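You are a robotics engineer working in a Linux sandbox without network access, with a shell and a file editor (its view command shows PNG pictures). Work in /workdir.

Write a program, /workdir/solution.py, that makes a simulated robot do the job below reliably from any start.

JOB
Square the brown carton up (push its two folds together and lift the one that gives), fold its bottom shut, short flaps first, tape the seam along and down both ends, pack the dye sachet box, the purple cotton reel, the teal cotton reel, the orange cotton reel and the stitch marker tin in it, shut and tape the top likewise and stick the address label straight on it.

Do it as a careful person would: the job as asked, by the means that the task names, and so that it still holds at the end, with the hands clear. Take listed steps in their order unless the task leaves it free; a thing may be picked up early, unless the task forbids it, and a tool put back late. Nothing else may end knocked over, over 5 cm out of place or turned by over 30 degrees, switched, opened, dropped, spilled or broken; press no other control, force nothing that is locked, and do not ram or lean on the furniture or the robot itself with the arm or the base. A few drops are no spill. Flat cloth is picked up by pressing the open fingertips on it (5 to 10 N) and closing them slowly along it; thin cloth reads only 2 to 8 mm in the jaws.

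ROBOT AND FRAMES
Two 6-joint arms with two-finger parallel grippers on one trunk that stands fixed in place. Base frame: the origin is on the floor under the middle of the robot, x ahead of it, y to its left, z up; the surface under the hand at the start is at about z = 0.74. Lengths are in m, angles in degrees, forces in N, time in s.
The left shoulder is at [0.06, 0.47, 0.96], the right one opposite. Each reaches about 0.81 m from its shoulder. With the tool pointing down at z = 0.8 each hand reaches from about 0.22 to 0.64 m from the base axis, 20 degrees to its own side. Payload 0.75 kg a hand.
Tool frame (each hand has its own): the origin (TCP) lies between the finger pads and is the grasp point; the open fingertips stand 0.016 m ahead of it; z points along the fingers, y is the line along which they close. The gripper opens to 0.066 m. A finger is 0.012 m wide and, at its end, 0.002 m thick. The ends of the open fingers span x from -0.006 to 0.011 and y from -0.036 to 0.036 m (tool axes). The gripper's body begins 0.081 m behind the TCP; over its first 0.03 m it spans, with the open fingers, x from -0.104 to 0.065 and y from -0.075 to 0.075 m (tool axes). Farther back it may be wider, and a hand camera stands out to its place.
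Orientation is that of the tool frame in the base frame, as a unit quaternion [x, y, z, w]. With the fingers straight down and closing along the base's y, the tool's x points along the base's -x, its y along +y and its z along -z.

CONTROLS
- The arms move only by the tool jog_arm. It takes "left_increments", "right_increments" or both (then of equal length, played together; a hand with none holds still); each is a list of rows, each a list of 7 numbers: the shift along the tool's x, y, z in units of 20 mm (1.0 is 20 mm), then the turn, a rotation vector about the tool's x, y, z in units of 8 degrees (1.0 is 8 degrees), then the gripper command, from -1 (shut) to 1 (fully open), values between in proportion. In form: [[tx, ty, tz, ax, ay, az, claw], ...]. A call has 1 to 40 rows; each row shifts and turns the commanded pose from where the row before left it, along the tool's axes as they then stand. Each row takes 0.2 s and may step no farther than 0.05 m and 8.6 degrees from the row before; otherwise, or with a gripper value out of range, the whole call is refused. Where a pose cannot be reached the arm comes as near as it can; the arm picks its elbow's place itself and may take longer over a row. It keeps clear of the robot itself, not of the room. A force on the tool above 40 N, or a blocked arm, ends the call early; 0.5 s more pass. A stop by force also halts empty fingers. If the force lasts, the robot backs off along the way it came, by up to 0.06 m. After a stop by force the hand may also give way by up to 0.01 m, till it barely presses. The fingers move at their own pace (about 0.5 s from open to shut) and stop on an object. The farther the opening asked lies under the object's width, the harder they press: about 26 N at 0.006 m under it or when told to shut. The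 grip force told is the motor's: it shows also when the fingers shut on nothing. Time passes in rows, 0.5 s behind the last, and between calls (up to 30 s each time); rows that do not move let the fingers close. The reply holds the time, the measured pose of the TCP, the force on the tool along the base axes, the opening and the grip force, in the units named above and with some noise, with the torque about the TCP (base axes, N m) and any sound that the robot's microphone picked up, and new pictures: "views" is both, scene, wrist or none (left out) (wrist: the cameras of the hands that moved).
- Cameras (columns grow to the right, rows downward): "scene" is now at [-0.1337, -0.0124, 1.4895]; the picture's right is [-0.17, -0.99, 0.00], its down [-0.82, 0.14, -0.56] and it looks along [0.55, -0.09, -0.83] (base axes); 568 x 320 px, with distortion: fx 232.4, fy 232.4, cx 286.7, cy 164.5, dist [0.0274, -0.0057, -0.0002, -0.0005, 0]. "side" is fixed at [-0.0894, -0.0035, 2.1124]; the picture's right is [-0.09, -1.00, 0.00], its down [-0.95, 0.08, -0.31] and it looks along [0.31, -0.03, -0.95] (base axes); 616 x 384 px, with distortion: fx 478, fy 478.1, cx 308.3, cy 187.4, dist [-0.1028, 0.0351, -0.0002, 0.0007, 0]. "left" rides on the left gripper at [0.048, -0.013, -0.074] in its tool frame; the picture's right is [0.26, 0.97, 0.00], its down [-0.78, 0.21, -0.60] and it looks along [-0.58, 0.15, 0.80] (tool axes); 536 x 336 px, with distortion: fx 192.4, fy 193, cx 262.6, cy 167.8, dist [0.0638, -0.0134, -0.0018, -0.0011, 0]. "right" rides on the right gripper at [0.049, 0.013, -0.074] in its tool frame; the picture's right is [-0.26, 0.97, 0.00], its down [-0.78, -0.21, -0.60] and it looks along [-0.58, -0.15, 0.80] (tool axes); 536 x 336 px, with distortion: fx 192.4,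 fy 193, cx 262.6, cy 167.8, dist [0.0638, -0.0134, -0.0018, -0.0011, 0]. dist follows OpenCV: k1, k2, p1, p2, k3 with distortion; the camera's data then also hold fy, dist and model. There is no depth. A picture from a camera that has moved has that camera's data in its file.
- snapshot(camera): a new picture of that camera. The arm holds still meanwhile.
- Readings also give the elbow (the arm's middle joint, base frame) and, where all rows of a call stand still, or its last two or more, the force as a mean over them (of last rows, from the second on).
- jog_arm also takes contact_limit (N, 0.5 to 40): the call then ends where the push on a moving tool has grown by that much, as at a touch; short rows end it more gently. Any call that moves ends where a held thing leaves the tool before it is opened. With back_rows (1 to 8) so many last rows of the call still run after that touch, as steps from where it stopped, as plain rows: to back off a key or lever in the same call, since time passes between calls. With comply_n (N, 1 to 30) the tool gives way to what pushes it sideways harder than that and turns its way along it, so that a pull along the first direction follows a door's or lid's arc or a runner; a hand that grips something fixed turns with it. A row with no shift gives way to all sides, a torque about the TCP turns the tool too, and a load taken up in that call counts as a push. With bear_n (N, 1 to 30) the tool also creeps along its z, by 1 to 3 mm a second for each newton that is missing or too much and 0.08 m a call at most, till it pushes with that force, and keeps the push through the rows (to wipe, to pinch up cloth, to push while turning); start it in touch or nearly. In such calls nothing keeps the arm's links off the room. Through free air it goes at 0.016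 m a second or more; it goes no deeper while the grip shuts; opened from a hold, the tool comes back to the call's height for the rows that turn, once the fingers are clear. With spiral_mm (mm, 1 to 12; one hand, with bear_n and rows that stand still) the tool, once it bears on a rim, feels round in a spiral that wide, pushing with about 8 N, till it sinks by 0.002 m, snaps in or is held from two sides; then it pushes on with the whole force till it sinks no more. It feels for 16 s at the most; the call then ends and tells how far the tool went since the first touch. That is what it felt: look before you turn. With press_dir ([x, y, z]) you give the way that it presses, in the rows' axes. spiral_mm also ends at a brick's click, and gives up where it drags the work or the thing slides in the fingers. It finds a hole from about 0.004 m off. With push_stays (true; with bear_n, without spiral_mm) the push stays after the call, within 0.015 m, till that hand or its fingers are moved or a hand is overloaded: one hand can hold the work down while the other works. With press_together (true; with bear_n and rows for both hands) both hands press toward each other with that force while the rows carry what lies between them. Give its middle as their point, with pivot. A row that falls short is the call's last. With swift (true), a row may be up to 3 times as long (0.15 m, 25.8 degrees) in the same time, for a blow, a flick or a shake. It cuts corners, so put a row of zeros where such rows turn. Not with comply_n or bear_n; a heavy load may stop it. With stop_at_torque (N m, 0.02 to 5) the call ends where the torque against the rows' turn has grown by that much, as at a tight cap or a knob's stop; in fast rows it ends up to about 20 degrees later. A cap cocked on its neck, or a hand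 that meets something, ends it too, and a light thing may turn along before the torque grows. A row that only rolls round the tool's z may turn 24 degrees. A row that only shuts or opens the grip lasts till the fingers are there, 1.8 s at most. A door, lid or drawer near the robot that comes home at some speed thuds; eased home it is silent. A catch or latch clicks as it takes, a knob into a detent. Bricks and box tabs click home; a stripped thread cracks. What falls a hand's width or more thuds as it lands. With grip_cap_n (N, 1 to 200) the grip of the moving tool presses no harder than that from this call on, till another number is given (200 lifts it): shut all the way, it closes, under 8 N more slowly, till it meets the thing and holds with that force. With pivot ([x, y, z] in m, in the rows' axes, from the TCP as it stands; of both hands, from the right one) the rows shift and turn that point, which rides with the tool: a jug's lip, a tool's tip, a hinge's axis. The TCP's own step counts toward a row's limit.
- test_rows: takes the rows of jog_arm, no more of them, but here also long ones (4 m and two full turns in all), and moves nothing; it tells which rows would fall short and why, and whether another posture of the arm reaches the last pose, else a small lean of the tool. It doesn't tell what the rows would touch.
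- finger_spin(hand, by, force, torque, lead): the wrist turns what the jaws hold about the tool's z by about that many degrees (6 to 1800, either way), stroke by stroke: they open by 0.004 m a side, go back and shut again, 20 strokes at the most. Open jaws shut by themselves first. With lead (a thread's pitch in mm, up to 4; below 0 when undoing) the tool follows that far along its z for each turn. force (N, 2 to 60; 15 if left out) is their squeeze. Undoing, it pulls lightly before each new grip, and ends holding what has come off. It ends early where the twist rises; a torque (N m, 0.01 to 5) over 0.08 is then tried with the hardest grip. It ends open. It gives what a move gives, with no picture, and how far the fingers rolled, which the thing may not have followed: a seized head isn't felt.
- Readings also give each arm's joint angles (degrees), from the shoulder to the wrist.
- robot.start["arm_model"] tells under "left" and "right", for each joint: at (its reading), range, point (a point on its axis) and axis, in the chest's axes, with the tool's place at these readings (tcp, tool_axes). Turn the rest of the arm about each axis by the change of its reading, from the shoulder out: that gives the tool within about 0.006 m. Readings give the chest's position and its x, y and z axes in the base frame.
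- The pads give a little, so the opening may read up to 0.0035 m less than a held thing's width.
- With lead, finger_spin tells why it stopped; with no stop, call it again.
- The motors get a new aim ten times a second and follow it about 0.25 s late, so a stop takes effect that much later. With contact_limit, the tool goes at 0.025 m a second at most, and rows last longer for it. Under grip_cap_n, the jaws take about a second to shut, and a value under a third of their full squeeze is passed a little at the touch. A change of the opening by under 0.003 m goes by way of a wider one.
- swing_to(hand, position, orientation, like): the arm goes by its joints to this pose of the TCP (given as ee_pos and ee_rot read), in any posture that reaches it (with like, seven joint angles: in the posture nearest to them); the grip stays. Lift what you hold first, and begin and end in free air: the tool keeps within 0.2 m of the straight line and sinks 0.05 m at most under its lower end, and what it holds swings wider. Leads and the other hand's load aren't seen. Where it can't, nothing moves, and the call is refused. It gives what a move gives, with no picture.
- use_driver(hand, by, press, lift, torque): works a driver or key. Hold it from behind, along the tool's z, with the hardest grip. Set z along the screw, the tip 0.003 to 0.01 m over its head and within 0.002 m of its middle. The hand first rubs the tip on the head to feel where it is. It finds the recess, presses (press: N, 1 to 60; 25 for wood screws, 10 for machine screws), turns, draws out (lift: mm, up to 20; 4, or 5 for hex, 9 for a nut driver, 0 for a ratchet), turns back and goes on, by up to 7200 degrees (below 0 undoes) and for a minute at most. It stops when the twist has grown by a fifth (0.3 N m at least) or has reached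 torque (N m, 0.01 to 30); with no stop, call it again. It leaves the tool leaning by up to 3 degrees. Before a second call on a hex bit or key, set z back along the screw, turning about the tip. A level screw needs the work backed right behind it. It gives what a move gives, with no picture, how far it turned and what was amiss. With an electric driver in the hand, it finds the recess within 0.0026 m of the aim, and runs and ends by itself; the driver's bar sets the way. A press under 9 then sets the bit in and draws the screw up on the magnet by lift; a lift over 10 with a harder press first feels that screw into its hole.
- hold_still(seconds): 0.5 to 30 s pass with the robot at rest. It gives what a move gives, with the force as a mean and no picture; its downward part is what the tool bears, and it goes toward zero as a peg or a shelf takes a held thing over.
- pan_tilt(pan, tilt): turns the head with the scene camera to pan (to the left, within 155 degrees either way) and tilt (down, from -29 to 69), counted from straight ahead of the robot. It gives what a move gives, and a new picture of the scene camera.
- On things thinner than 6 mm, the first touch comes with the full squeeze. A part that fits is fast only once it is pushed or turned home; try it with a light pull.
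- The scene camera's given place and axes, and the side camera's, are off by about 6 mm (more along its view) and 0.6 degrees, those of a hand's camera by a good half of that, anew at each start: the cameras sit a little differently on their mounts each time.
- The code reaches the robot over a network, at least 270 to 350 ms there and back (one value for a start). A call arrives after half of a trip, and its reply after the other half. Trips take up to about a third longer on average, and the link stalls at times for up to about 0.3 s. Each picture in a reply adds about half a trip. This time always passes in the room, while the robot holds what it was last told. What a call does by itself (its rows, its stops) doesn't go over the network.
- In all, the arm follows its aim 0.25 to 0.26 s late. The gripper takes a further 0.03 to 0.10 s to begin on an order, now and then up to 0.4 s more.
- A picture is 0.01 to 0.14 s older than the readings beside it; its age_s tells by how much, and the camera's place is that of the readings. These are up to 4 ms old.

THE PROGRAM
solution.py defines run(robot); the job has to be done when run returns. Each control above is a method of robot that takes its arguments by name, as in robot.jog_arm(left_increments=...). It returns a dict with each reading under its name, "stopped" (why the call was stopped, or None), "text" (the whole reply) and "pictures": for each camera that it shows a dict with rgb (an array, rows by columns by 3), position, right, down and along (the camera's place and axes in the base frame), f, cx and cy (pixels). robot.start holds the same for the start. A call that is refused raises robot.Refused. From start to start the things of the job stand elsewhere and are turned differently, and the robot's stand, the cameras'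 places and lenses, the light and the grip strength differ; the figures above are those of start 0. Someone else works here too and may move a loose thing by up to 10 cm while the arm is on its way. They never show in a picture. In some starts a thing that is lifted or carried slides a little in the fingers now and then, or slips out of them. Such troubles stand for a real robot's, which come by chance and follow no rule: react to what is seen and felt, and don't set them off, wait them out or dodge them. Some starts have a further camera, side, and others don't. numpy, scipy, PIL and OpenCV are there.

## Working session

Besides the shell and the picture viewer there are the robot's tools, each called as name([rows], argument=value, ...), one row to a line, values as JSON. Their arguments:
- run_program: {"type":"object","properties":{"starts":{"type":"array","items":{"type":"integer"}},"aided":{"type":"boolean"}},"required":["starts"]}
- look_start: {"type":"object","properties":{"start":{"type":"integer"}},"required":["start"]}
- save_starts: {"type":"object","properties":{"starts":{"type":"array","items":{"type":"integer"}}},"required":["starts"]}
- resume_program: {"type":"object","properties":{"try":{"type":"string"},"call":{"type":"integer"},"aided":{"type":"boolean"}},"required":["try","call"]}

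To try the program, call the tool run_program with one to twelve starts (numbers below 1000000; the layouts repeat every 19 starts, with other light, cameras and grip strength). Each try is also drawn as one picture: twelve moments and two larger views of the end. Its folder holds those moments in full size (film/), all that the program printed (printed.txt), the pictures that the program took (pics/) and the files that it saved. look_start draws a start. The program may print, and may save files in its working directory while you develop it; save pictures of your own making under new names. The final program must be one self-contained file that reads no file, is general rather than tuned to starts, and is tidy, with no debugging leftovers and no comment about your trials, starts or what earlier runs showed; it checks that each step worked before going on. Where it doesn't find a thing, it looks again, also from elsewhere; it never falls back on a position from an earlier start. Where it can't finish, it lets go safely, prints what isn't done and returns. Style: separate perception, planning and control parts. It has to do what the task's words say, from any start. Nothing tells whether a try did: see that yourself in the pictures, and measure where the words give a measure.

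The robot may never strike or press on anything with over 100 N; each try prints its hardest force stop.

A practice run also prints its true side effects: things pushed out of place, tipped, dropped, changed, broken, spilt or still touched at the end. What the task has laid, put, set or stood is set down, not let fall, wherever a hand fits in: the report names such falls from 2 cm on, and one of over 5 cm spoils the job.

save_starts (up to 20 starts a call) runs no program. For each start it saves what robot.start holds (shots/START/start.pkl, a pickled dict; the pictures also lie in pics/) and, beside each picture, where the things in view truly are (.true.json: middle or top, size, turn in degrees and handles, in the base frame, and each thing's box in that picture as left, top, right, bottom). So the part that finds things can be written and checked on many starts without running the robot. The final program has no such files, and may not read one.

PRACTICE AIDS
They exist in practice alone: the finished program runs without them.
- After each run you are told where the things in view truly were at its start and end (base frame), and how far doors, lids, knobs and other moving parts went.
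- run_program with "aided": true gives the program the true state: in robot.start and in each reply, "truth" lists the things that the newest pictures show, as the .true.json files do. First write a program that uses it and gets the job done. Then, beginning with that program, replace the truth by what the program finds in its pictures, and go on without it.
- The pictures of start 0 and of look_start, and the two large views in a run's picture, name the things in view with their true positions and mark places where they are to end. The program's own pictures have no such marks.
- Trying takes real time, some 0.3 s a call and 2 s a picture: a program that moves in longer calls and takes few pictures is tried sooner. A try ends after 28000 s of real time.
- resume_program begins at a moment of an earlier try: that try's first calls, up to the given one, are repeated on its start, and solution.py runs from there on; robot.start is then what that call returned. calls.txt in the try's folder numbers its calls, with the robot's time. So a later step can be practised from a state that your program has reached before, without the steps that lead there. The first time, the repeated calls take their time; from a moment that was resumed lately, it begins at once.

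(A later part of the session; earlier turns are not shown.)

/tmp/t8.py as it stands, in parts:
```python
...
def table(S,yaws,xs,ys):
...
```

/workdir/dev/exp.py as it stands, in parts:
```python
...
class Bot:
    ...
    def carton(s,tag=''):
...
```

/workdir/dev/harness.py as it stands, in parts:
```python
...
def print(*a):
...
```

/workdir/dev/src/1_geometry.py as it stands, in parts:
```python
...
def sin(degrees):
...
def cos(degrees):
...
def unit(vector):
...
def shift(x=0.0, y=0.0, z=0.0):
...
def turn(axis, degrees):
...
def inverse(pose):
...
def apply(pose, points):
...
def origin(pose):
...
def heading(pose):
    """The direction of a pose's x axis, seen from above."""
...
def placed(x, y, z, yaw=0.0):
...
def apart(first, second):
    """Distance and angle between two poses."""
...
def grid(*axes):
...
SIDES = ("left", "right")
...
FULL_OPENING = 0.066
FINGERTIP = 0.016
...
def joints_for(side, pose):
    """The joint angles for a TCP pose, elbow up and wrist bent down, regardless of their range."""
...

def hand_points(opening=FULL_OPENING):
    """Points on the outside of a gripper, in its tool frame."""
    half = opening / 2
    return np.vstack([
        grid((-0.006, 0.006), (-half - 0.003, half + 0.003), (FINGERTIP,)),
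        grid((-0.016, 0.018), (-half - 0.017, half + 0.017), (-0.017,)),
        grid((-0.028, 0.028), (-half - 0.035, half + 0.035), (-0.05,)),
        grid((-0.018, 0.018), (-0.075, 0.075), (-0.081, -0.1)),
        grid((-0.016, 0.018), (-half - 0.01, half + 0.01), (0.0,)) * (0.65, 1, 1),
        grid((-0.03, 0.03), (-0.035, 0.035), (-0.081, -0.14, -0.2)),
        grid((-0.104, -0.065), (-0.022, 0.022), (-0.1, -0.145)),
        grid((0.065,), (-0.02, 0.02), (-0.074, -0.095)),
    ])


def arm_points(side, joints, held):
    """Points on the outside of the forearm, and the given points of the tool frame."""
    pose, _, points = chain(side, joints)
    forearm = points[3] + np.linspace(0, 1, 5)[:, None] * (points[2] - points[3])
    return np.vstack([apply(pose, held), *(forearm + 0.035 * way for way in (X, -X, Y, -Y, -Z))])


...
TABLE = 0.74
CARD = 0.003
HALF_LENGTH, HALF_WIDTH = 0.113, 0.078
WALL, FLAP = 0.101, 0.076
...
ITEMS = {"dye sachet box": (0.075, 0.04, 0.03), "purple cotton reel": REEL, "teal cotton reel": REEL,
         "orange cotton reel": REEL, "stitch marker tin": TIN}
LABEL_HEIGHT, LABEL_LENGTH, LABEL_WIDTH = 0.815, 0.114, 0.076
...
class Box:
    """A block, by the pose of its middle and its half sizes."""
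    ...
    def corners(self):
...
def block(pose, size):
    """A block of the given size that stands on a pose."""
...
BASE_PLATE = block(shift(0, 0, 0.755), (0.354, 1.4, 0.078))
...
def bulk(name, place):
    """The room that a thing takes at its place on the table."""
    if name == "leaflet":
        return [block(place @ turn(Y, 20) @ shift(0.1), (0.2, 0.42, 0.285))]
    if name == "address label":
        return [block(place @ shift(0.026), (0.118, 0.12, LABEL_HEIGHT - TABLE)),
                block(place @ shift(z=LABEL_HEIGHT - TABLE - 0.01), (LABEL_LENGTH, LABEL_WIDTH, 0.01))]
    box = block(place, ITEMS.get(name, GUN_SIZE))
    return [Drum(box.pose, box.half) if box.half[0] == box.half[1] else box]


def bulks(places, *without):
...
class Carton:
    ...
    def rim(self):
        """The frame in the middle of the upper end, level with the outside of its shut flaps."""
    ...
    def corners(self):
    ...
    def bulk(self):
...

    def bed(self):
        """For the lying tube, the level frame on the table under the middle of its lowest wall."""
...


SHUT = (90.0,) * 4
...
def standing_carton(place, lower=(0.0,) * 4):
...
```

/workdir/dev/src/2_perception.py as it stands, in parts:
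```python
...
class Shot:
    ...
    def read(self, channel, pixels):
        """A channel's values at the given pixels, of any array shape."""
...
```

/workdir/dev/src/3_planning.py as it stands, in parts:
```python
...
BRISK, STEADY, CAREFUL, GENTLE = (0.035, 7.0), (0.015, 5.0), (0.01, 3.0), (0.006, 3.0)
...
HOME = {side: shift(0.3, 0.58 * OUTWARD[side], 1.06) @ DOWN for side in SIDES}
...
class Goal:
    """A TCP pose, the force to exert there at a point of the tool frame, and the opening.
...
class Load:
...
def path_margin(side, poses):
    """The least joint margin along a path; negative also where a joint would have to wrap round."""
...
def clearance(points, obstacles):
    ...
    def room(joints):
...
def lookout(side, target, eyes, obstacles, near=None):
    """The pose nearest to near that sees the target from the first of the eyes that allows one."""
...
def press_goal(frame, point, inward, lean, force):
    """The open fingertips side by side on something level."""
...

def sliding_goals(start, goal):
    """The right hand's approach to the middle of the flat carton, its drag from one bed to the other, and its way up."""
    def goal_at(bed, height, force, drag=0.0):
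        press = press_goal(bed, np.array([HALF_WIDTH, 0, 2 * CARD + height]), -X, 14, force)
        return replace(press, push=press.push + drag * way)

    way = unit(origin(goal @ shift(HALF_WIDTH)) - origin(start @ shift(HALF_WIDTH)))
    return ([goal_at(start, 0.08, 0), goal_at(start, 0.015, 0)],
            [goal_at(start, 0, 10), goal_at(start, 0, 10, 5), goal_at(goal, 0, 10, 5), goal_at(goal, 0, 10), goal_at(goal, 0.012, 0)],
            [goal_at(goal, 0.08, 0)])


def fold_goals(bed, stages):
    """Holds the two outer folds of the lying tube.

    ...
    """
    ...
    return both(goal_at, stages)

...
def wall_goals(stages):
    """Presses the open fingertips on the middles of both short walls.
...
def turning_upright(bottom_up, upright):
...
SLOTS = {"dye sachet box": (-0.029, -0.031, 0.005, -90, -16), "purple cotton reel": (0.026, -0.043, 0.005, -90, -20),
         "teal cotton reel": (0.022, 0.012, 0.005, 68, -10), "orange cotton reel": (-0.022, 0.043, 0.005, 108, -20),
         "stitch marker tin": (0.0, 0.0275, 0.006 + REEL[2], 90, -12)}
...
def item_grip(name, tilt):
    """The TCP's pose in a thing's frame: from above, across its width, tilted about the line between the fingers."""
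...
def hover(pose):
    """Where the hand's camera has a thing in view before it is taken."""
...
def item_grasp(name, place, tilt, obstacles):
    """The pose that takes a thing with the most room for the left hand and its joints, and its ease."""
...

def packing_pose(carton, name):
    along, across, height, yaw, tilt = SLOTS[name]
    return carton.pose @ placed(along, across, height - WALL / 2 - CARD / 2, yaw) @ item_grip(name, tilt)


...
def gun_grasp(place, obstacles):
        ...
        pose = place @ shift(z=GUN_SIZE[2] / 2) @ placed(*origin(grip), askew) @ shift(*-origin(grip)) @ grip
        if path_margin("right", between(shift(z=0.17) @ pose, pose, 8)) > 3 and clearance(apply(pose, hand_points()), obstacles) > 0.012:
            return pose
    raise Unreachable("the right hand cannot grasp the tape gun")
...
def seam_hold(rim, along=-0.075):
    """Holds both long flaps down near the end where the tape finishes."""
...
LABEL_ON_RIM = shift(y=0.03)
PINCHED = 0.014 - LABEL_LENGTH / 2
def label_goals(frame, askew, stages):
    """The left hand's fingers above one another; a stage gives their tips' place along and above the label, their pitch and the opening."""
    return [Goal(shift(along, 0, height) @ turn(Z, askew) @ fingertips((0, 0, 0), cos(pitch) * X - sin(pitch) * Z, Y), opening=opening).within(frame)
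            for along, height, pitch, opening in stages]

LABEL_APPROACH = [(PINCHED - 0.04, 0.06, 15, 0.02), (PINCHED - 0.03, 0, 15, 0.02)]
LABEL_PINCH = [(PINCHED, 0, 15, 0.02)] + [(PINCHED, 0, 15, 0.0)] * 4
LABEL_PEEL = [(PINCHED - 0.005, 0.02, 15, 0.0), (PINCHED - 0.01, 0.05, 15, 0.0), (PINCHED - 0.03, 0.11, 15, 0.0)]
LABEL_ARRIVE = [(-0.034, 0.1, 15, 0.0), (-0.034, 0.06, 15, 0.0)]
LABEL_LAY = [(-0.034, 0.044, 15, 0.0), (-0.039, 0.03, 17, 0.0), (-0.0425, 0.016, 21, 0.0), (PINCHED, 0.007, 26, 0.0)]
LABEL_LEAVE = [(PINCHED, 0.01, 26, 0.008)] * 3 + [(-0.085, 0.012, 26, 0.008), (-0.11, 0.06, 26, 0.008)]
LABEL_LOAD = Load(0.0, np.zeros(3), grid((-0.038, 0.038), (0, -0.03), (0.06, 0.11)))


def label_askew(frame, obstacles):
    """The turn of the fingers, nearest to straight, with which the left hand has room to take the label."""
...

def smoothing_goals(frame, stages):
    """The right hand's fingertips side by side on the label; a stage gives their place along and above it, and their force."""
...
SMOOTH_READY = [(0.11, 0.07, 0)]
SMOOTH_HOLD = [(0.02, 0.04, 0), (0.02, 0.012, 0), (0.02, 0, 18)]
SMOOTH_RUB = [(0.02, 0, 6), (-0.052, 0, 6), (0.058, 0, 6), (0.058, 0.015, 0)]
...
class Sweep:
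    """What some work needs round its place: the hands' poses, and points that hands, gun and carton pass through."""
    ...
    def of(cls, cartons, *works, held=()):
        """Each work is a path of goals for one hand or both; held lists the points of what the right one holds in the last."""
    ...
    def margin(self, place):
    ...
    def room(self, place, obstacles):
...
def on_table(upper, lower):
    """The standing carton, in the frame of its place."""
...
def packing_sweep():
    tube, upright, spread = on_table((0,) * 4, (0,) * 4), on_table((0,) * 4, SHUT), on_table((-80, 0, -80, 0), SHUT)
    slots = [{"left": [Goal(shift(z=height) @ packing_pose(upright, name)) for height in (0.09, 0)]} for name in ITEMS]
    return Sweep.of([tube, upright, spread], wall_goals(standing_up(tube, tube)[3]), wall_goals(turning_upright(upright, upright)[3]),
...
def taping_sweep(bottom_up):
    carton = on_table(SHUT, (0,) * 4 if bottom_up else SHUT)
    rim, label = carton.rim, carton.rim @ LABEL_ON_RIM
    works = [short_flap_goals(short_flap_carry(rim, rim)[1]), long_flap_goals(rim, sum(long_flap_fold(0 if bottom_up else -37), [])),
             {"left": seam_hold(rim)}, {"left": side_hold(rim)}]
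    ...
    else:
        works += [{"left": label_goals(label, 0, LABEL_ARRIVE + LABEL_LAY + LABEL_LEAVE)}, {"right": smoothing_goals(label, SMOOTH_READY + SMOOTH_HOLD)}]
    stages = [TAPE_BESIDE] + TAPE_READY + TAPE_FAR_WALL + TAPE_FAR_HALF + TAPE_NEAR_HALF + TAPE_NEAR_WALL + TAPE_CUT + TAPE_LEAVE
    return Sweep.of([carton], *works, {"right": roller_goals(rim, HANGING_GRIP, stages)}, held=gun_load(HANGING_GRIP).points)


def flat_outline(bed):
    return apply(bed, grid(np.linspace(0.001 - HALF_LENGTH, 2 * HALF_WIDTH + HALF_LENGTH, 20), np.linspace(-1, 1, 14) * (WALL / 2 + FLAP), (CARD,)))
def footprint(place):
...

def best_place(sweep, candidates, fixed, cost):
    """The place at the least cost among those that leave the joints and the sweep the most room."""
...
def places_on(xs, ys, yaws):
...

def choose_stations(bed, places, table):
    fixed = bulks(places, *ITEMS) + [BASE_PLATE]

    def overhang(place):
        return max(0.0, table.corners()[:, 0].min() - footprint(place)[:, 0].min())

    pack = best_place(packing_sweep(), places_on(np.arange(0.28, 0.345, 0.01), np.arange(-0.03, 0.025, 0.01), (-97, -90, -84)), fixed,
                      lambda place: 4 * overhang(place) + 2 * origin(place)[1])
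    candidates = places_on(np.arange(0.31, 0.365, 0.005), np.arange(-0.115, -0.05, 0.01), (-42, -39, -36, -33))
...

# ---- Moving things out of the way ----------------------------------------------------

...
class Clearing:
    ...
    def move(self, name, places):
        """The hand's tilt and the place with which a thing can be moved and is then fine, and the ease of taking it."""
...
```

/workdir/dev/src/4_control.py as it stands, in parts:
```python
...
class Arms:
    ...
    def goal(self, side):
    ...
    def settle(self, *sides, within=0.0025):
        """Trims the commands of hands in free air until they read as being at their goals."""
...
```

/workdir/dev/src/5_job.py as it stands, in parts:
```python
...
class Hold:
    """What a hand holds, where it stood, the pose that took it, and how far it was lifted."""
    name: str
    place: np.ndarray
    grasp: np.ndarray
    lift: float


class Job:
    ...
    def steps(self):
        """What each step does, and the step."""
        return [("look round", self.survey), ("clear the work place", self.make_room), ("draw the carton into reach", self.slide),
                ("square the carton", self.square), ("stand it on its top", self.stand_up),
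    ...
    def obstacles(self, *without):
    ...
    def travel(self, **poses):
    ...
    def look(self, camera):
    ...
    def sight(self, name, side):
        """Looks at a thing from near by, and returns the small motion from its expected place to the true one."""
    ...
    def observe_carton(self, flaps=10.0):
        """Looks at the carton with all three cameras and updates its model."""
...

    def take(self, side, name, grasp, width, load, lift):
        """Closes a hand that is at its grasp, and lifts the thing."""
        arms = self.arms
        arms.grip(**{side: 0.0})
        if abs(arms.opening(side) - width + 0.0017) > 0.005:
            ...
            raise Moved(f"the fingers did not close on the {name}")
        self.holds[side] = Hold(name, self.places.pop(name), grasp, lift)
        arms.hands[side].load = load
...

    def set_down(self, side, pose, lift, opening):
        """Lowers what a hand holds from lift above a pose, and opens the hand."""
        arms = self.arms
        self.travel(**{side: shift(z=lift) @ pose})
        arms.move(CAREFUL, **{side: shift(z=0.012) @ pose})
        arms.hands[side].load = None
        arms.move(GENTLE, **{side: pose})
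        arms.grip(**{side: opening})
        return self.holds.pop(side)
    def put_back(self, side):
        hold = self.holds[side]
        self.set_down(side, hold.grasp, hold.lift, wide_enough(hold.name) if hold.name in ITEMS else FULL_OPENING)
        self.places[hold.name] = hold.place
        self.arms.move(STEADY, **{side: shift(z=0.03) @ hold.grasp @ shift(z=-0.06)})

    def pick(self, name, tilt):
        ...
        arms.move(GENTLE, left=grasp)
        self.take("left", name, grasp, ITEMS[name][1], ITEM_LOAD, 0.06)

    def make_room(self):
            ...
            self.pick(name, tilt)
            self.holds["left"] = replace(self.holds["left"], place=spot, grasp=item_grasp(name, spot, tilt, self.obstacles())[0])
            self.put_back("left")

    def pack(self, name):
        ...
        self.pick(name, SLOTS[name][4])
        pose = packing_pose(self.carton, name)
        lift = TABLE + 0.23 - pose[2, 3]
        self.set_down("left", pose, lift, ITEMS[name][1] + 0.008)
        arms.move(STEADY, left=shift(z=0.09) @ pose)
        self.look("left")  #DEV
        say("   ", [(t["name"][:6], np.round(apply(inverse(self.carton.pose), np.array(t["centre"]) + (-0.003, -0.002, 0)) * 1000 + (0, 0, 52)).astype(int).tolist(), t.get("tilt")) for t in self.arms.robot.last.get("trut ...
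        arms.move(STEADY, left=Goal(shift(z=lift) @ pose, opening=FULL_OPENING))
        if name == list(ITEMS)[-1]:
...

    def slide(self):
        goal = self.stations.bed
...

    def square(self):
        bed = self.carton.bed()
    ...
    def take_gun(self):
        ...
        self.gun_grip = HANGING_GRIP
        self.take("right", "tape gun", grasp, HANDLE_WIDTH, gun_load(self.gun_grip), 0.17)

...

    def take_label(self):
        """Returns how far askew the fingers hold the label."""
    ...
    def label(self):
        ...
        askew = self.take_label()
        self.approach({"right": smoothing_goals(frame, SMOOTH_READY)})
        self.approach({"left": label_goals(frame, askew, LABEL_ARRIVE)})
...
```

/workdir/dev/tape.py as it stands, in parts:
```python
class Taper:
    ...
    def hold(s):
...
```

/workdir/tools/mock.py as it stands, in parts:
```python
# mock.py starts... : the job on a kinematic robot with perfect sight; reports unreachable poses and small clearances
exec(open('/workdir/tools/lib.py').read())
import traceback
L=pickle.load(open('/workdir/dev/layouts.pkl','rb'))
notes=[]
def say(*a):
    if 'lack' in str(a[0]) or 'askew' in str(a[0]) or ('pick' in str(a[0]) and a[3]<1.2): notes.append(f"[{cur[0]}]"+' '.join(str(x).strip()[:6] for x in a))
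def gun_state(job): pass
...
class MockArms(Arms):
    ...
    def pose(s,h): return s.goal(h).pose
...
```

```bash
cd /workdir; python3 - <<'E'
p='dev/src/3_planning.py'; s=open(p).read()
s=s.replace('''def packing_pose(carton, name):
    along, across, height, yaw, tilt = SLOTS[name]
    return carton.pose @ placed(along, across, height - WALL / 2 - CARD / 2, yaw) @ item_grip(name, tilt)
''','''def packing_way(carton, name):
    """The poses that take a thing from above the flaps down to its slot."""
    along, across, height, yaw, tilt = SLOTS[name]
    floor = carton.pose @ shift(z=-WALL / 2 - CARD / 2)
    return [floor @ placed(x, across, z, yaw) @ item_grip(name, tilt)
            for x, z in ((min(along, -0.02), WALL + FLAP + 0.012), (along, height + 0.06), (along, height))]
''')
s=s.replace('''[Goal(shift(z=height) @ packing_pose(upright, name)) for height in (0.09, 0)]''','''[Goal(pose) for pose in packing_way(upright, name)]''')
open(p,'w').write(s)
p='dev/src/5_job.py'; s=open(p).read()
s=s.replace('''    """What a hand holds, where it stood, the pose that took it, and how far it was lifted."""
    name: str
    place: np.ndarray
    grasp: np.ndarray
    lift: float
''','''    """What a hand holds, a place for it on the table, and the hand's way down to that place."""
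    name: str
    place: np.ndarray
    way: list
''')
s=s.replace('''    def take(self, side, name, grasp, width, load, lift):
        """Closes a hand that is at its grasp, and lifts the thing."""
        arms = self.arms
''','''    def take(self, side, name, width, load, lift):
        """Closes a hand that is at its grasp, and lifts the thing."""
        arms, grasp = self.arms, self.arms.goal(side).pose
''')
s=s.replace('''Hold(name, self.places.pop(name), grasp, lift)''','''Hold(name, self.places.pop(name), [shift(z=lift) @ grasp, grasp])''')
s=s.replace('''    def set_down(self, side, pose, lift, opening):
        """Lowers what a hand holds from lift above a pose, and opens the hand."""
        arms = self.arms
        self.travel(**{side: shift(z=lift) @ pose})
        arms.move(CAREFUL, **{side: shift(z=0.012) @ pose})
        arms.hands[side].load = None
        arms.move(GENTLE, **{side: pose})
''','''    def set_down(self, side, way, opening):
        """Lowers what a hand holds along a way, and opens the hand."""
        arms = self.arms
        self.travel(**{side: way[0]})
        arms.move(CAREFUL, **{side: way[1:-1] + [shift(z=0.012) @ way[-1]]})
        arms.hands[side].load = None
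        arms.move(GENTLE, **{side: way[-1]})
''')
s=s.replace('''        self.set_down(side, hold.grasp, hold.lift, wide''','''        self.set_down(side, hold.way, wide''')
s=s.replace('''shift(z=0.03) @ hold.grasp @ shift(z=-0.06)})''','''[hold.way[-1] @ shift(z=-0.04), hover(hold.way[-1])]})''')
s=s.replace('''self.take("left", name, grasp, ITEMS''','''self.take("left", name, ITEMS''').replace('''"tape gun", grasp, HANDLE''','''"tape gun", HANDLE''')
s=s.replace('''            self.holds["left"] = replace(self.holds["left"], place=spot, grasp=item_grasp(name, spot, tilt, self.obstacles())[0])
''','''            pose, _ = item_grasp(name, spot, tilt, self.obstacles())
            self.holds["left"] = Hold(name, spot, [shift(z=0.06) @ pose, pose])
''')
s=s.replace('''        pose = packing_pose(self.carton, name)
        lift = TABLE + 0.23 - pose[2, 3]
        self.set_down("left", pose, lift, ITEMS[name][1] + 0.008)
        arms.move(STEADY, left=shift(z=0.09) @ pose)
''','''        way = packing_way(self.carton, name)
        self.set_down("left", way, ITEMS[name][1] + 0.008)
        arms.move(STEADY, left=way[1])
''')
s=s.replace('''Goal(shift(z=lift) @ pose, opening=FULL_OPENING))''','''Goal(way[0], opening=FULL_OPENING))''')
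open(p,'w').write(s)
E
cat > tools/mocks.sh <<'E'
cd /workdir; timeout 570 python3 tools/mock.py 0 1 2 3 4 5 6 7 8 9 > /tmp/m1.txt 2>&1 &
timeout 570 python3 tools/mock.py 10 11 12 13 14 15 16 17 18 > /tmp/m2.txt 2>&1; wait; cat /tmp/m1.txt /tmp/m2.txt
E
bash tools/mocks.sh
```

```text
0 rows 2785 15s [1]pick stitch 21 1.0; [18]askew -15 | 1l:add=-1
1 rows 2803 16s [18]askew -15 | 
2 rows 2866 16s [18]askew -30 | 7r:base=4 17r:base=4
3 rows 2902 14s [1]pick stitch -35 0.3; [18]askew -35 | 1l:add=-1
4 rows 2854 13s [18]askew -30 | 
5 rows 2946 14s [18]askew -35 | 1l:pur=6 1l:ora=7 8r:lea=6 18l:base=3
6 rows 2828 13s [18]askew -35 | 8r:lea=5
7 rows 2719 14s [18]askew 0 | 
8 rows 2697 13s [18]askew -5 | 
9 rows 2588 13s [18]askew -25; FAIL 18 the left arm cannot reach [0.29 0.04 0.91] ['label:384'] | 18l:base=5 18l:q=1
10 rows 2895 14s [18]askew -35 | 7r:base=-11 17r:base=-11
11 rows 2818 15s [18]askew -5 | 
12 rows 2612 15s [18]askew -20; FAIL 18 the left arm cannot reach [ 0.33 -0.04  0.95] ['label:379', 'approach:54', 'travel:50'] | 8l:q=1
13 rows 2713 15s [18]askew -35; FAIL 18 the left arm cannot reach [ 0.33 -0.06  0.95] ['label:379', 'approach:54', 'travel:50'] | 
14 rows 2778 14s [18]askew 0 | 
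15 rows 2527 13s [18]askew 0 | 
16 rows 2928 14s [18]askew -35 | 7r:base=4 8r:lea=5 17r:base=4
17 rows 2726 13s [18]askew 0 | 7r:base=7 17r:base=7
18 rows 2646 17s [18]askew -20; FAIL 18 the left arm cannot reach [ 0.34 -0.02  0.95] ['label:379', 'approach:54', 'travel:50'] | 7r:base=5 8l:q=1 17r:base=5
```

```bash
cd /workdir; cat > /tmp/t.py <<'E'
exec(open('/workdir/tools/lib.py').read())
L=pickle.load(open('/workdir/dev/layouts.pkl','rb'))
for s in range(19):
    d=L[s]; P={k:v for k,v in d['places'].items() if k not in ITEMS}; St=choose_stations(d['bed'],d['places'],Box(*d['table'])); d['stations']=vars(St)
    C=replace(standing_carton(St.top,SHUT),upper=SHUT); F=shift(z=LABEL_HEIGHT-TABLE)@P['address label']; G=C.rim@LABEL_ON_RIM
    out=[]
    for a in range(10,-50,-10):
        g=label_goals(F,a,LABEL_APPROACH+LABEL_PINCH+LABEL_PEEL); pts=np.vstack([arm_points("left",joints_for("left",x.pose),hand_points(x.opening)) for x in g])
        g2=label_goals(G,a,LABEL_ARRIVE+LABEL_LAY+LABEL_LEAVE)
        out.append('%d:[%.0f b%.0f c%.0f|%.0f]'%(a,path_margin('left',[x.pose for x in g]),1000*clearance(pts,[BASE_PLATE]),1000*clearance(pts,[C.bulk()]),path_margin('left',[x.pose for x in g2])))
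    print(s,origin(F)[:2].round(2),round(heading(F)),origin(St.top)[:2].round(2),round(heading(St.top)),*out)
    if s in(3,13):
        for a in (0,-30): print('    ',[joints_for('left',x.pose).round().astype(int).tolist() for x in label_goals(F,a,LABEL_APPROACH+LABEL_PEEL[-1:])+label_goals(G,a,LABEL_ARRIVE[:1]+LABEL_LAY[::3]+LABEL_LEAVE[-1:])])
pickle.dump(L,open('/workdir/dev/layouts.pkl','wb'))
E
python3 /tmp/t.py
```

```text
0 [0.48 0.16] -2 [ 0.36 -0.07] -39 10:[23 b9 c-15|32] 0:[26 b10 c0|27] -10:[28 b10 c26|13] -20:[23 b16 c47|-10] -30:[5 b28 c70|10] -40:[-180 b39 c94|25]
1 [0.48 0.23] -4 [ 0.36 -0.07] -39 10:[29 b8 c55|32] 0:[30 b8 c76|27] -10:[24 b9 c99|13] -20:[5 b16 c124|-10] -30:[-180 b29 c149|10] -40:[10 b38 c175|25]
2 [0.46 0.18] 0 [ 0.36 -0.07] -39 10:[25 b4 c-6|32] 0:[27 b4 c21|27] -10:[29 b4 c45|13] -20:[25 b4 c68|-10] -30:[7 b9 c92|10] -40:[-180 b22 c116|25]
3 [0.46 0.03] 0 [ 0.36 -0.1 ] -36 10:[10 b4 c-37|27] 0:[15 b4 c-22|28] -10:[18 b4 c-20|22] -20:[21 b4 c-3|2] -30:[23 b9 c10|-4] -40:[11 b22 c23|20]
     [[76, 41, 94, -89, 70, 44], [75, 50, 91, -92, 69, 50], [75, 35, 94, -87, 69, 36], [73, 27, 104, -119, 41, 47], [73, 35, 104, -126, 46, 57], [73, 35, 103, -115, 36, 48], [79, 21, 116, -107, 40, 43]]
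     [[68, 31, 117, -131, 52, 66], [66, 42, 114, -137, 56, 73], [66, 24, 117, -127, 46, 58], [58, 24, 111, 165, 30, 101], [58, 32, 111, 168, 39, 98], [59, 32, 110, 166, 27, 100], [63, 17, 124, 174, 25, 94]]
4 [0.5  0.08] -7 [ 0.36 -0.07] -39 10:[18 b29 c-20|32] 0:[21 b28 c-20|27] -10:[23 b31 c-20|13] -20:[23 b40 c-0|-10] -30:[4 b56 c20|10] -40:[-180 b62 c35|25]
5 [0.45 0.11] 25 [ 0.34 -0.08] -42 10:[4 b12 c-38|32] 0:[10 b4 c-26|26] -10:[15 b4 c-20|10] -20:[19 b3 c-20|-180] -30:[22 b3 c-19|14] -40:[25 b4 c7|26]
6 [0.47 0.1 ] 9 [ 0.34 -0.09] -42 10:[13 b7 c-20|31] 0:[17 b4 c-20|26] -10:[21 b5 c-20|12] -20:[24 b4 c-12|-180] -30:[26 b8 c13|12] -40:[18 b19 c34|25]
7 [0.53 0.2 ] 0 [ 0.36 -0.07] -39 10:[24 b53 c8|32] 0:[26 b51 c30|27] -10:[28 b53 c52|13] -20:[13 b60 c76|-10] -30:[-6 b73 c100|10] -40:[0 b88 c126|25]
8 [0.58 0.14] -8 [ 0.36 -0.07] -39 10:[19 b94 c-6|32] 0:[21 b96 c6|27] -10:[22 b103 c30|13] -20:[3 b117 c54|-10] -30:[-7 b136 c76|10] -40:[13 b145 c99|25]
9 [0.46 0.23] 0 [ 0.36 -0.07] -39 10:[28 b4 c40|32] 0:[30 b4 c63|27] -10:[28 b4 c86|13] -20:[16 b4 c111|-10] -30:[-3 b9 c136|10] -40:[-3 b22 c162|25]
10 [0.51 0.08] 0 [ 0.36 -0.07] -39 10:[14 b43 c-22|32] 0:[18 b42 c-20|27] -10:[21 b43 c-20|13] -20:[23 b47 c-20|-10] -30:[16 b59 c-6|10] -40:[-3 b72 c13|25]
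11 [0.48 0.1 ] -18 [ 0.34 -0.08] -42 10:[24 b19 c-20|32] 0:[26 b23 c3|26] -10:[18 b33 c27|10] -20:[-1 b48 c46|-180] -30:[-4 b53 c68|14] -40:[15 b65 c92|26]
12 [0.48 0.08] -6 [ 0.35 -0.1 ] -39 10:[18 b16 c-20|29] 0:[22 b15 c-20|27] -10:[24 b17 c-1|19] -20:[25 b26 c23|-4] -30:[7 b41 c41|4] -40:[-180 b48 c63|22]
13 [ 0.48 -0.03] 7 [ 0.34 -0.12] -36 10:[-12 b10 c-51|25] 0:[0 b8 c-49|28] -10:[7 b9 c-45|22] -20:[12 b9 c-36|7] -30:[15 b15 c-25|-180] -40:[18 b28 c-20|18]
     [[77, 57, 61, -80, 77, 26], [76, 65, 58, -81, 76, 31], [76, 52, 61, -79, 78, 21], [76, 30, 100, -114, 43, 43], [76, 37, 100, -121, 46, 53], [75, 37, 99, -110, 37, 44], [82, 23, 112, -102, 41, 40]]
     [[72, 41, 95, -111, 51, 48], [70, 50, 92, -117, 53, 55], [70, 35, 95, -107, 48, 40], [61, 25, 109, 171, 29, 97], [61, 33, 109, 173, 37, 95], [62, 33, 107, 172, 25, 96], [67, 18, 121, -178, 23, 88]]
14 [0.52 0.18] -15 [ 0.36 -0.07] -39 10:[27 b51 c38|32] 0:[24 b56 c60|27] -10:[5 b65 c83|13] -20:[-9 b81 c106|-10] -30:[10 b90 c131|10] -40:[28 b100 c156|25]
15 [0.56 0.23] 0 [ 0.36 -0.07] -39 10:[24 b81 c43|32] 0:[26 b78 c60|27] -10:[23 b81 c88|13] -20:[4 b89 c108|-10] -30:[-10 b104 c130|10] -40:[10 b122 c155|25]
16 [ 0.52 -0.01] 16 [ 0.34 -0.09] -42 10:[-21 b40 c-48|31] 0:[-16 b53 c-51|26] -10:[-2 b52 c-51|12] -20:[5 b51 c-38|-180] -30:[10 b55 c-38|12] -40:[14 b65 c-24|25]
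17 [0.59 0.12] -20 [ 0.36 -0.07] -39 10:[21 b109 c18|32] 0:[18 b118 c39|27] -10:[-1 b132 c66|13] -20:[-1 b152 c87|-10] -30:[18 b159 c110|10] -40:[20 b172 c134|25]
18 [0.53 0.14] 1 [ 0.36 -0.08] -39 10:[19 b52 c-9|31] 0:[22 b50 c-9|27] -10:[24 b52 c1|15] -20:[25 b58 c24|-7] -30:[7 b70 c49|8] -40:[-180 b85 c73|24]
```

```bash
cd /workdir
cat > /tmp/t.py <<'E'
exec(open('/workdir/tools/lib.py').read())
L=pickle.load(open('/workdir/dev/layouts.pkl','rb'))
def lg(frame,a,stages,flip): return [replace(g,pose=g.pose@turn(Z,flip)) for g in label_goals(frame,a,stages)]
cands=places_on(np.arange(0.29,0.38,0.02),np.arange(-0.25,-0.06,0.02),range(-75,-14,10))
t=time.time(); info=[]
for pl in cands:
    C=replace(standing_carton(pl,SHUT),upper=SHUT); G=C.rim@LABEL_ON_RIM
    w=wall_goals(turning_upright(C,C)[0]); sm=smoothing_goals(G,SMOOTH_READY+SMOOTH_HOLD+SMOOTH_RUB); sh=seam_hold(C.rim,-0.095)
    m=min(min(path_margin(h,[g.pose for g in w[h]]) for h in SIDES),path_margin('right',[g.pose for g in sm]),path_margin('left',[g.pose for g in sh]))
    pts=np.vstack([apply(g.pose,hand_points()) for g in w['left']+w['right']+sm+sh]+[C.corners()])
    info.append((pl,C,G,m,pts))
print(sum(i[3]>4 for i in info),len(info),time.time()-t)
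for s in range(19):
    d=L[s]; P={k:v for k,v in d['places'].items() if k not in ITEMS}; F=shift(z=LABEL_HEIGHT-TABLE)@P['address label']; fixed=bulks(P)+[BASE_PLATE]; top=d['stations']['top']
    out=[]
    for flip in (0,180):
        best=[]
        for a in range(10,-41,-10):
            g=lg(F,a,LABEL_APPROACH+LABEL_PINCH+LABEL_PEEL,flip); pts=np.vstack([arm_points("left",joints_for("left",x.pose),hand_points(x.opening)) for x in g]); m1=path_margin('left',[x.pose for x in g])
            if m1<4: continue
            for pl,C,G,m,p2 in info:
                if m<4: continue
                c=clearance(pts,[C.bulk()])
                if c<0.012: continue
                g2=lg(G,a,LABEL_ARRIVE+LABEL_LAY+LABEL_LEAVE,flip); m2=path_margin('left',[x.pose for x in g2])
                if m2<4: continue
                r=clearance(np.vstack([p2]+[apply(x.pose,hand_points(0)) for x in g2]),fixed)
                if r>0.01: best.append((abs(a)/200+apart(pl,top)[0]+apart(pl,top)[1]/500,a,origin(pl)[:2].round(2),round(heading(pl)),round(min(m,m1,m2)),round(c*1000),round(r*1000)))
        out.append((len(best),min(best,key=lambda b:b[0])[1:] if best else None))
    print(s,*out,flush=True)
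E
timeout 550 python3 /tmp/t.py | sed 's/array//g'
```

```text
158 350 1.313800573348999
0 (72, (0, ([ 0.35, -0.07]), -75, 7, 20, 41)) (77, (0, ([ 0.35, -0.07]), -75, 7, 48, 41))
1 (0, None) (0, None)
2 (46, (0, ([ 0.35, -0.07]), -75, 7, 41, 41)) (46, (0, ([ 0.35, -0.07]), -75, 7, 70, 41))
3 (16, (0, ([ 0.37, -0.19]), -75, 6, 17, 21)) (26, (0, ([ 0.35, -0.17]), -75, 6, 23, 35))
4 (51, (0, ([ 0.35, -0.13]), -75, 5, 13, 41)) (62, (0, ([ 0.35, -0.11]), -75, 6, 20, 41))
5 (26, (0, ([ 0.37, -0.19]), -75, 6, 13, 34)) (47, (0, ([ 0.35, -0.15]), -75, 6, 16, 35))
6 (44, (0, ([ 0.37, -0.15]), -75, 8, 15, 27)) (57, (0, ([ 0.37, -0.11]), -75, 8, 12, 24))
7 (57, (0, ([ 0.35, -0.07]), -75, 7, 44, 41)) (57, (0, ([ 0.35, -0.07]), -75, 7, 77, 41))
8 (22, (0, ([ 0.35, -0.09]), -75, 6, 17, 41)) (29, (0, ([ 0.35, -0.07]), -75, 7, 37, 41))
9 (29, (0, ([ 0.35, -0.07]), -75, 7, 89, 41)) (29, (0, ([ 0.35, -0.07]), -75, 7, 118, 41))
10 (41, (0, ([ 0.37, -0.15]), -75, 8, 14, 61)) (54, (0, ([ 0.35, -0.13]), -75, 5, 20, 41))
11 (47, (0, ([ 0.35, -0.07]), -75, 7, 15, 39)) (52, (0, ([ 0.35, -0.07]), -75, 7, 31, 39))
12 (50, (0, ([ 0.35, -0.13]), -75, 5, 20, 41)) (61, (0, ([ 0.35, -0.11]), -75, 6, 27, 41))
13 (0, None) (2, (-20, ([ 0.37, -0.21]), -75, 4, 26, 11))
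14 (67, (0, ([ 0.35, -0.07]), -75, 7, 73, 41)) (71, (0, ([ 0.35, -0.07]), -75, 7, 94, 41))
15 (46, (0, ([ 0.35, -0.07]), -75, 7, 67, 41)) (46, (0, ([ 0.35, -0.07]), -75, 7, 106, 41))
16 (0, None) (0, None)
17 (49, (0, ([ 0.35, -0.07]), -75, 7, 21, 41)) (55, (0, ([ 0.35, -0.07]), -75, 7, 60, 41))
18 (59, (0, ([ 0.35, -0.11]), -75, 6, 21, 41)) (72, (0, ([ 0.35, -0.07]), -75, 7, 14, 41))
```

```bash
cd /workdir; cat > /tmp/t.py <<'E'
exec(open('/workdir/tools/lib.py').read())
L=pickle.load(open('/workdir/dev/layouts.pkl','rb'))
def lg(frame,a,stages,flip): return [replace(g,pose=g.pose@turn(Z,flip)) for g in label_goals(frame,a,stages)]
@cache
def infos(yaw):
    info=[]
    for pl in places_on(np.arange(0.28,0.39,0.02),np.arange(-0.29,-0.06,0.02),(yaw,)):
        C=replace(standing_carton(pl,SHUT),upper=SHUT); G=C.rim@LABEL_ON_RIM
        sm=smoothing_goals(G,SMOOTH_READY+SMOOTH_HOLD+SMOOTH_RUB); sh=seam_hold(C.rim,-0.095)[1:]
        m=(path_margin('right',[g.pose for g in sm]),path_margin('left',[g.pose for g in sh]))
        pts=np.vstack([apply(g.pose,hand_points()) for g in sm+sh]+[C.corners()])
        info.append((pl,C,G,m,pts))
    return info
for s in range(19):
    d=L[s]; P={k:v for k,v in d['places'].items() if k not in ITEMS}; F=shift(z=LABEL_HEIGHT-TABLE)@P['address label']; fixed=bulks(P)+[BASE_PLATE]; top=d['stations']['top']
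    out=[]
    for flip in (0,180):
        best=[]; why={}
        for a in range(10,-41,-10):
            g=lg(F,a,LABEL_APPROACH+LABEL_PINCH+LABEL_PEEL,flip); pts=np.vstack([arm_points("left",joints_for("left",x.pose),hand_points(x.opening)) for x in g]); m1=path_margin('left',[x.pose for x in g])
            if m1<4: continue
            for pl,C,G,m,p2 in infos(round(heading(top))):
                c=clearance(pts,[C.bulk()])
                if c<0.012: continue
                if min(m)<4: why['sm' if m[0]<4 else 'hold']=1; continue
                g2=lg(G,a,LABEL_ARRIVE+LABEL_LAY+LABEL_LEAVE,flip); m2=path_margin('left',[x.pose for x in g2])
                if m2<4: why['lay']=1; continue
                r=clearance(np.vstack([p2]+[apply(x.pose,hand_points(0)) for x in g2]),fixed)
                if r>0.01: best.append((abs(a)/200+apart(pl,top)[0],a,origin(pl)[:2].round(2),round(heading(pl)),[round(x) for x in (*m,m1,m2)],round(c*1000),round(r*1000)))
                else: why['room']=1
        out.append((len(best),min(best,key=lambda b:b[0])[1:] if best else list(why)))
    print(s,*out,flush=True)
E
timeout 550 python3 /tmp/t.py | sed 's/array//g'
```

```text
0 (80, (0, ([ 0.36, -0.09]), -39, [20, 18, 26, 26], 18, 19)) (73, (0, ([ 0.36, -0.07]), -39, [14, 17, 26, 27], 35, 19))
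1 (54, (0, ([ 0.36, -0.07]), -39, [14, 17, 30, 27], 81, 19)) (54, (0, ([ 0.36, -0.07]), -39, [14, 17, 30, 27], 118, 19))
2 (82, (0, ([ 0.36, -0.07]), -39, [14, 17, 27, 27], 25, 19)) (73, (0, ([ 0.36, -0.07]), -39, [14, 17, 27, 27], 53, 19))
3 (65, (0, ([ 0.38, -0.19]), -36, [22, 20, 15, 17], 19, 31)) (58, (0, ([ 0.36, -0.19]), -36, [26, 21, 15, 14], 27, 12))
4 (62, (0, ([ 0.36, -0.15]), -39, [27, 23, 21, 24], 12, 19)) (61, (0, ([ 0.36, -0.13]), -39, [25, 21, 21, 25], 31, 19))
5 (52, (0, ([ 0.36, -0.21]), -42, [30, 21, 10, 16], 14, 17)) (57, (0, ([ 0.36, -0.17]), -42, [30, 22, 10, 21], 18, 18))
6 (37, (-10, ([ 0.34, -0.17]), -42, [33, 23, 21, 15], 26, 22)) (42, (-10, ([ 0.34, -0.13]), -42, [30, 19, 21, 18], 21, 21))
7 (72, (0, ([ 0.36, -0.07]), -39, [14, 17, 26, 27], 35, 19)) (63, (0, ([ 0.36, -0.07]), -39, [14, 17, 26, 27], 77, 19))
8 (87, (0, ([ 0.36, -0.09]), -39, [20, 18, 21, 26], 26, 19)) (84, (0, ([ 0.36, -0.07]), -39, [14, 17, 21, 27], 69, 19))
9 (68, (0, ([ 0.36, -0.07]), -39, [14, 17, 30, 27], 67, 19)) (63, (0, ([ 0.36, -0.07]), -39, [14, 17, 30, 27], 103, 19))
10 (54, (0, ([ 0.36, -0.17]), -39, [28, 25, 18, 22], 14, 19)) (58, (0, ([ 0.36, -0.13]), -39, [25, 21, 18, 25], 14, 19))
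11 (46, (-10, ([ 0.34, -0.07]), -42, [24, 16, 18, 10], 20, 12)) (44, (-10, ([ 0.34, -0.07]), -42, [24, 16, 18, 10], 40, 12))
12 (49, (0, ([ 0.36, -0.15]), -39, [27, 23, 22, 24], 18, 19)) (45, (0, ([ 0.36, -0.11]), -39, [23, 20, 22, 25], 14, 19))
13 (18, (-10, ([ 0.38, -0.25]), -36, [23, 5, 7, 9], 13, 34)) (18, (-20, ([ 0.34, -0.23]), -36, [29, 13, 12, 8], 21, 21))
14 (104, (0, ([ 0.36, -0.07]), -39, [14, 17, 24, 27], 65, 19)) (96, (0, ([ 0.36, -0.07]), -39, [14, 17, 24, 27], 104, 19))
15 (110, (0, ([ 0.36, -0.07]), -39, [14, 17, 26, 27], 65, 19)) (102, (0, ([ 0.36, -0.07]), -39, [14, 17, 26, 27], 117, 19))
16 (4, (-40, ([ 0.34, -0.23]), -42, [32, 17, 14, 10], 16, 28)) (13, (-20, ([ 0.32, -0.21]), -42, [35, 22, 5, 7], 23, 13))
17 (75, (0, ([ 0.36, -0.07]), -39, [14, 17, 18, 27], 44, 19)) (70, (0, ([ 0.36, -0.07]), -39, [14, 17, 18, 27], 93, 19))
18 (72, (0, ([ 0.36, -0.13]), -39, [25, 21, 22, 25], 31, 19)) (73, (0, ([ 0.36, -0.07]), -39, [14, 17, 22, 27], 21, 19))
```

```bash
cd /workdir; python3 - <<'E'
p='dev/src/1_geometry.py'; s=open(p).read()
old=s[s.index('def hand_points'):s.index('def arm_points')]
new='''@cache
def hand_points(opening=FULL_OPENING):
    """Points on the outside of a gripper, in its tool frame."""
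    fingers = [grid((-wide, wide), (-opening / 2 - thick, opening / 2 + thick), (z,))
               for z, wide, thick in ((FINGERTIP, 0.006, 0.003), (0.0, 0.011, 0.01), (-0.017, 0.017, 0.017),
                                      (-0.033, 0.022, 0.026), (-0.05, 0.028, 0.035), (-0.065, 0.028, 0.035))]
    body = [grid((-0.018, 0.018), (-0.075, -0.04, 0.04, 0.075), (-0.081, -0.1)), grid((-0.03, 0.03), (-0.035, 0.035), (-0.081, -0.14, -0.2))]
    cameras = [grid((-0.104, -0.065), (-0.022, 0.022), (-0.1, -0.145)), grid((0.065,), (-0.02, 0.02), (-0.074, -0.095))]
    return np.vstack(fingers + body + cameras)


'''
s=s.replace(old,new); open(p,'w').write(s)

p='dev/src/3_planning.py'; s=open(p).read()
old=s[s.index('def sliding_goals'):s.index('def fold_goals')]
new='''def sliding_goals(start, goal):
    """The right hand presses on the carton and draws a frame on its top from start to goal: approach, drag and way up."""
    def goal_at(frame, height, force, drag=0.0):
        press = press_goal(frame, height * Z, -X, 14, force)
        return replace(press, push=press.push + drag * unit(origin(goal) - origin(start)))

    return ([goal_at(start, 0.08, 0), goal_at(start, 0.015, 0)],
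            [goal_at(start, 0, 10), goal_at(start, 0, 10, 5), goal_at(goal, 0, 10, 5), goal_at(goal, 0, 10), goal_at(goal, 0.012, 0)],
            [goal_at(goal, 0.08, 0)])


'''
s=s.replace(old,new)
s=s.replace("cos(pitch) * X - sin(pitch) * Z, Y), opening","cos(pitch) * X - sin(pitch) * Z, -Y), opening")
s=s.replace('''LABEL_APPROACH = [(PINCHED - 0.04, 0.06, 15, 0.02), (PINCHED - 0.03, 0, 15, 0.02)]
LABEL_PINCH = [(PINCHED, 0, 15, 0.02)] + [(PINCHED, 0, 15, 0.0)] * 4
LABEL_PEEL = [(PINCHED - 0.005, 0.02, 15, 0.0), (PINCHED - 0.01, 0.05, 15, 0.0), (PINCHED - 0.03, 0.11, 15, 0.0)]''',
'''LABEL_APPROACH = [(PINCHED - 0.04, 0.06, 19, 0.02), (PINCHED - 0.03, 0, 19, 0.02)]
LABEL_PINCH = [(PINCHED, 0, 19, 0.02)] + [(PINCHED, 0, 19, 0.0)] * 4
LABEL_PEEL = [(PINCHED - 0.005, 0.02, 19, 0.0), (PINCHED - 0.01, 0.05, 19, 0.0), (PINCHED - 0.03, 0.11, 15, 0.0)]''')
s=s.replace("grid((-0.038, 0.038), (0, -0.03), (0.06, 0.11))","grid((-0.038, 0.038), (0, 0.03), (0.06, 0.11))")
old=s[s.index('def label_askew'):s.index('def smoothing_goals')]
s=s.replace(old,'')
s=s.replace('''    rim, label = carton.rim, carton.rim @ LABEL_ON_RIM
    works''','''    rim = carton.rim
    works''')
s=s.replace('''    else:
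        works += [{"left": label_goals(label, 0, LABEL_ARRIVE + LABEL_LAY + LABEL_LEAVE)}, {"right": smoothing_goals(label, SMOOTH_READY + SMOOTH_HOLD)}]
''','')
s=s.replace('''def flat_outline(bed):''','''@cache
def peeling_sweep(askew):
    return Sweep.of([], {"left": label_goals(shift(z=LABEL_HEIGHT - TABLE), askew, LABEL_APPROACH + LABEL_PINCH + LABEL_PEEL)})


@cache
def labelling_sweep(askew):
    carton = on_table(SHUT, SHUT)
    label = carton.rim @ LABEL_ON_RIM
    return Sweep.of([carton], {"left": label_goals(label, askew, LABEL_ARRIVE + LABEL_LAY + LABEL_LEAVE)},
                    {"left": seam_hold(carton.rim, -0.095)[1:]}, {"right": smoothing_goals(label, SMOOTH_READY + SMOOTH_HOLD + SMOOTH_RUB)})


def flat_outline(bed):''')
s=s.replace('''# ---- Moving things out of the way''','''def choose_labelling(place, places, table):
    """How far askew the fingers take the label, and where the carton stands meanwhile: at its present place, if that will do."""
    fixed, feeder = bulks(places) + [BASE_PLATE], places["address label"]

    def merit(option):
        askew, spot = option
        peeling, labelling = peeling_sweep(askew), labelling_sweep(askew)
        ease = min(peeling.margin(feeder) / 6, peeling.room(feeder, [block(spot, (2 * HALF_LENGTH, 2 * HALF_WIDTH, WALL + 2 * CARD))]) / 0.02, 1)
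        if ease > 0:
            ease = min(ease, labelling.margin(spot) / 6, labelling.room(spot, fixed) / 0.015)
        return ease - abs(askew) / 200 - 0.4 * (spot is not place) - 0.5 * apart(spot, place)[0] - 4 * overhang(spot, table)

    spots = [place] + places_on(np.arange(0.3, 0.39, 0.02), np.arange(-0.27, -0.06, 0.02), (heading(place),))
    return max(itertools.product(range(10, -41, -10), spots), key=merit)


# ---- Moving things out of the way''')
s=s.replace('''
    def overhang(place):
        return max(0.0, table.corners()[:, 0].min() - footprint(place)[:, 0].min())

    pack = best''','''    pack = best''').replace("overhang(place) +","overhang(place, table) +")
s=s.replace('''def best_place(''','''def overhang(place, table):
    return max(0.0, table.corners()[:, 0].min() - footprint(place)[:, 0].min())


def best_place(''')
s=s.replace('''clearance(apply(pose, hand_points()), obstacles) > 0.012:
            return pose''','''clearance(arm_points("right", joints_for("right", pose), hand_points()), obstacles) > 0.012:
            return pose''')
open(p,'w').write(s)

p='dev/src/1_geometry.py'; s=open(p).read()
s=s.replace('''    def bed(self):''','''    def place(self):
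        """For the standing tube, the level frame on the table under its middle."""
        return placed(*origin(self.pose)[:2], TABLE, heading(self.pose))

    def bed(self):''')
open(p,'w').write(s)

p='dev/src/5_job.py'; s=open(p).read()
old=s[s.index('    def slide(self):'):s.index('    def square(self):')]
new='''    def drag(self, top, motion):
        """Slides the carton over the table, pressing on a frame on its top."""
        approach, drag, leave = sliding_goals(top, motion @ top)
        self.travel(left=HOME["left"])
        self.approach({"right": approach})
        self.arms.move(GENTLE, right=drag)
        self.arms.move(STEADY, right=leave)
        self.carton = replace(self.carton, pose=motion @ self.carton.pose)
        self.observe_carton(flaps=0.1)

    def draw_in(self):
        self.observe_carton(flaps=0.1)
        for _ in range(3):
            bed = self.carton.bed()
            distance, angle = apart(bed, self.stations.bed)
            if distance < 0.008 and angle < 3:
                return
            self.drag(bed @ shift(HALF_WIDTH, 0, 2 * CARD), self.stations.bed @ inverse(bed))

'''
s=s.replace(old,new).replace("self.slide)","self.draw_in)")
old=s[s.index('    def take_label(self):'):s.index('        self.approach({"right": smoothing_goals(frame, SMOOTH_READY)})')]
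new='''    def make_way_for_label(self):
        """Slides the carton to where the label can be taken and laid on it; returns how far askew the fingers take it."""
        for _ in range(3):
            place = self.carton.place()
            askew, spot = choose_labelling(place, self.places, self.table)
            say("   askew", askew, origin(spot)[:2].round(2), spot is place)  #DEV
            if spot is place:
                break
            self.drag(self.carton.rim, spot @ inverse(place))
        return askew

    def take_label(self, askew):
        arms = self.arms
        middle = origin(self.places["address label"]) + (LABEL_HEIGHT - TABLE) * Z
        eyes = [middle + (-0.08, 0.02, up) for up in (0.17, 0.22)]
        self.travel(left=lookout("left", middle, eyes, self.obstacles(), arms.goal("left").pose))
        self.sight("address label", "left")
        frame = shift(z=LABEL_HEIGHT - TABLE) @ self.places["address label"]
        self.approach({"left": label_goals(frame, askew, LABEL_APPROACH)})
        arms.settle("left", within=0.0015)
        arms.move(GENTLE, left=label_goals(frame, askew, LABEL_PINCH + LABEL_PEEL))
        arms.hands["left"].load = LABEL_LOAD
        self.look("left")  #DEV

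    def label(self):
        askew = self.make_way_for_label()
        arms, rim = self.arms, self.carton.rim
        frame = rim @ LABEL_ON_RIM
        self.travel(right=HOME["right"])
        self.take_label(askew)
'''
s=s.replace(old,new); open(p,'w').write(s)
E
sed -i 's/str(x).strip()\[:6\]/str(x).strip()[:14]/' tools/mock.py; bash tools/mocks.sh
```

```text
0 rows 2822 16s [1]pick stitch marker  21 1.0; [18]askew -10 [ 0.36 -0.09] True | 1l:add=-1
1 rows 2854 18s [18]askew -20 [ 0.36 -0.11] True | 
2 rows 2850 17s [18]askew -20 [ 0.36 -0.11] True | 7r:base=4 17r:base=4
3 rows 2922 17s [1]pick stitch marker  -35 0.3; [18]askew -40 [ 0.36 -0.11] True | 1l:add=-1
4 rows 2835 16s [18]askew -20 [ 0.36 -0.11] True | 
5 rows 3025 18s [18]askew 0 [ 0.36 -0.19] False; [18]askew 0 [ 0.36 -0.19] True | 8r:lea=6
6 rows 2825 15s [18]askew -40 [ 0.34 -0.09] True | 8r:lea=5
7 rows 2777 16s [18]askew -20 [ 0.36 -0.11] True | 
8 rows 2698 15s [18]askew -40 [ 0.36 -0.11] True | 
9 rows 2693 15s [18]askew -20 [ 0.36 -0.11] True | 
10 rows 2877 17s [18]askew -20 [ 0.36 -0.11] True | 7r:base=-11 17r:base=-11
11 rows 2862 16s [18]askew -10 [ 0.34 -0.08] True | 
12 rows 2898 17s [18]askew 0 [ 0.36 -0.13] False; [18]askew 0 [ 0.36 -0.13] True | 8l:q=1
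13 rows 3038 17s [18]askew -40 [ 0.38 -0.19] False; [18]askew -40 [ 0.38 -0.19] True | 
14 rows 2790 16s [18]askew -40 [ 0.36 -0.11] True | 
15 rows 2546 15s [18]askew -40 [ 0.36 -0.11] True | 
16 rows 3042 16s [18]askew -40 [ 0.34 -0.21] False; [18]askew -40 [ 0.34 -0.21] True | 7r:base=4 8r:lea=5 17r:base=4
17 rows 2720 15s [18]askew -40 [ 0.36 -0.11] True | 7r:base=7 17r:base=7
18 rows 2850 19s [18]askew -10 [ 0.34 -0.09] True | 7r:base=5 8l:q=1 17r:base=5
```

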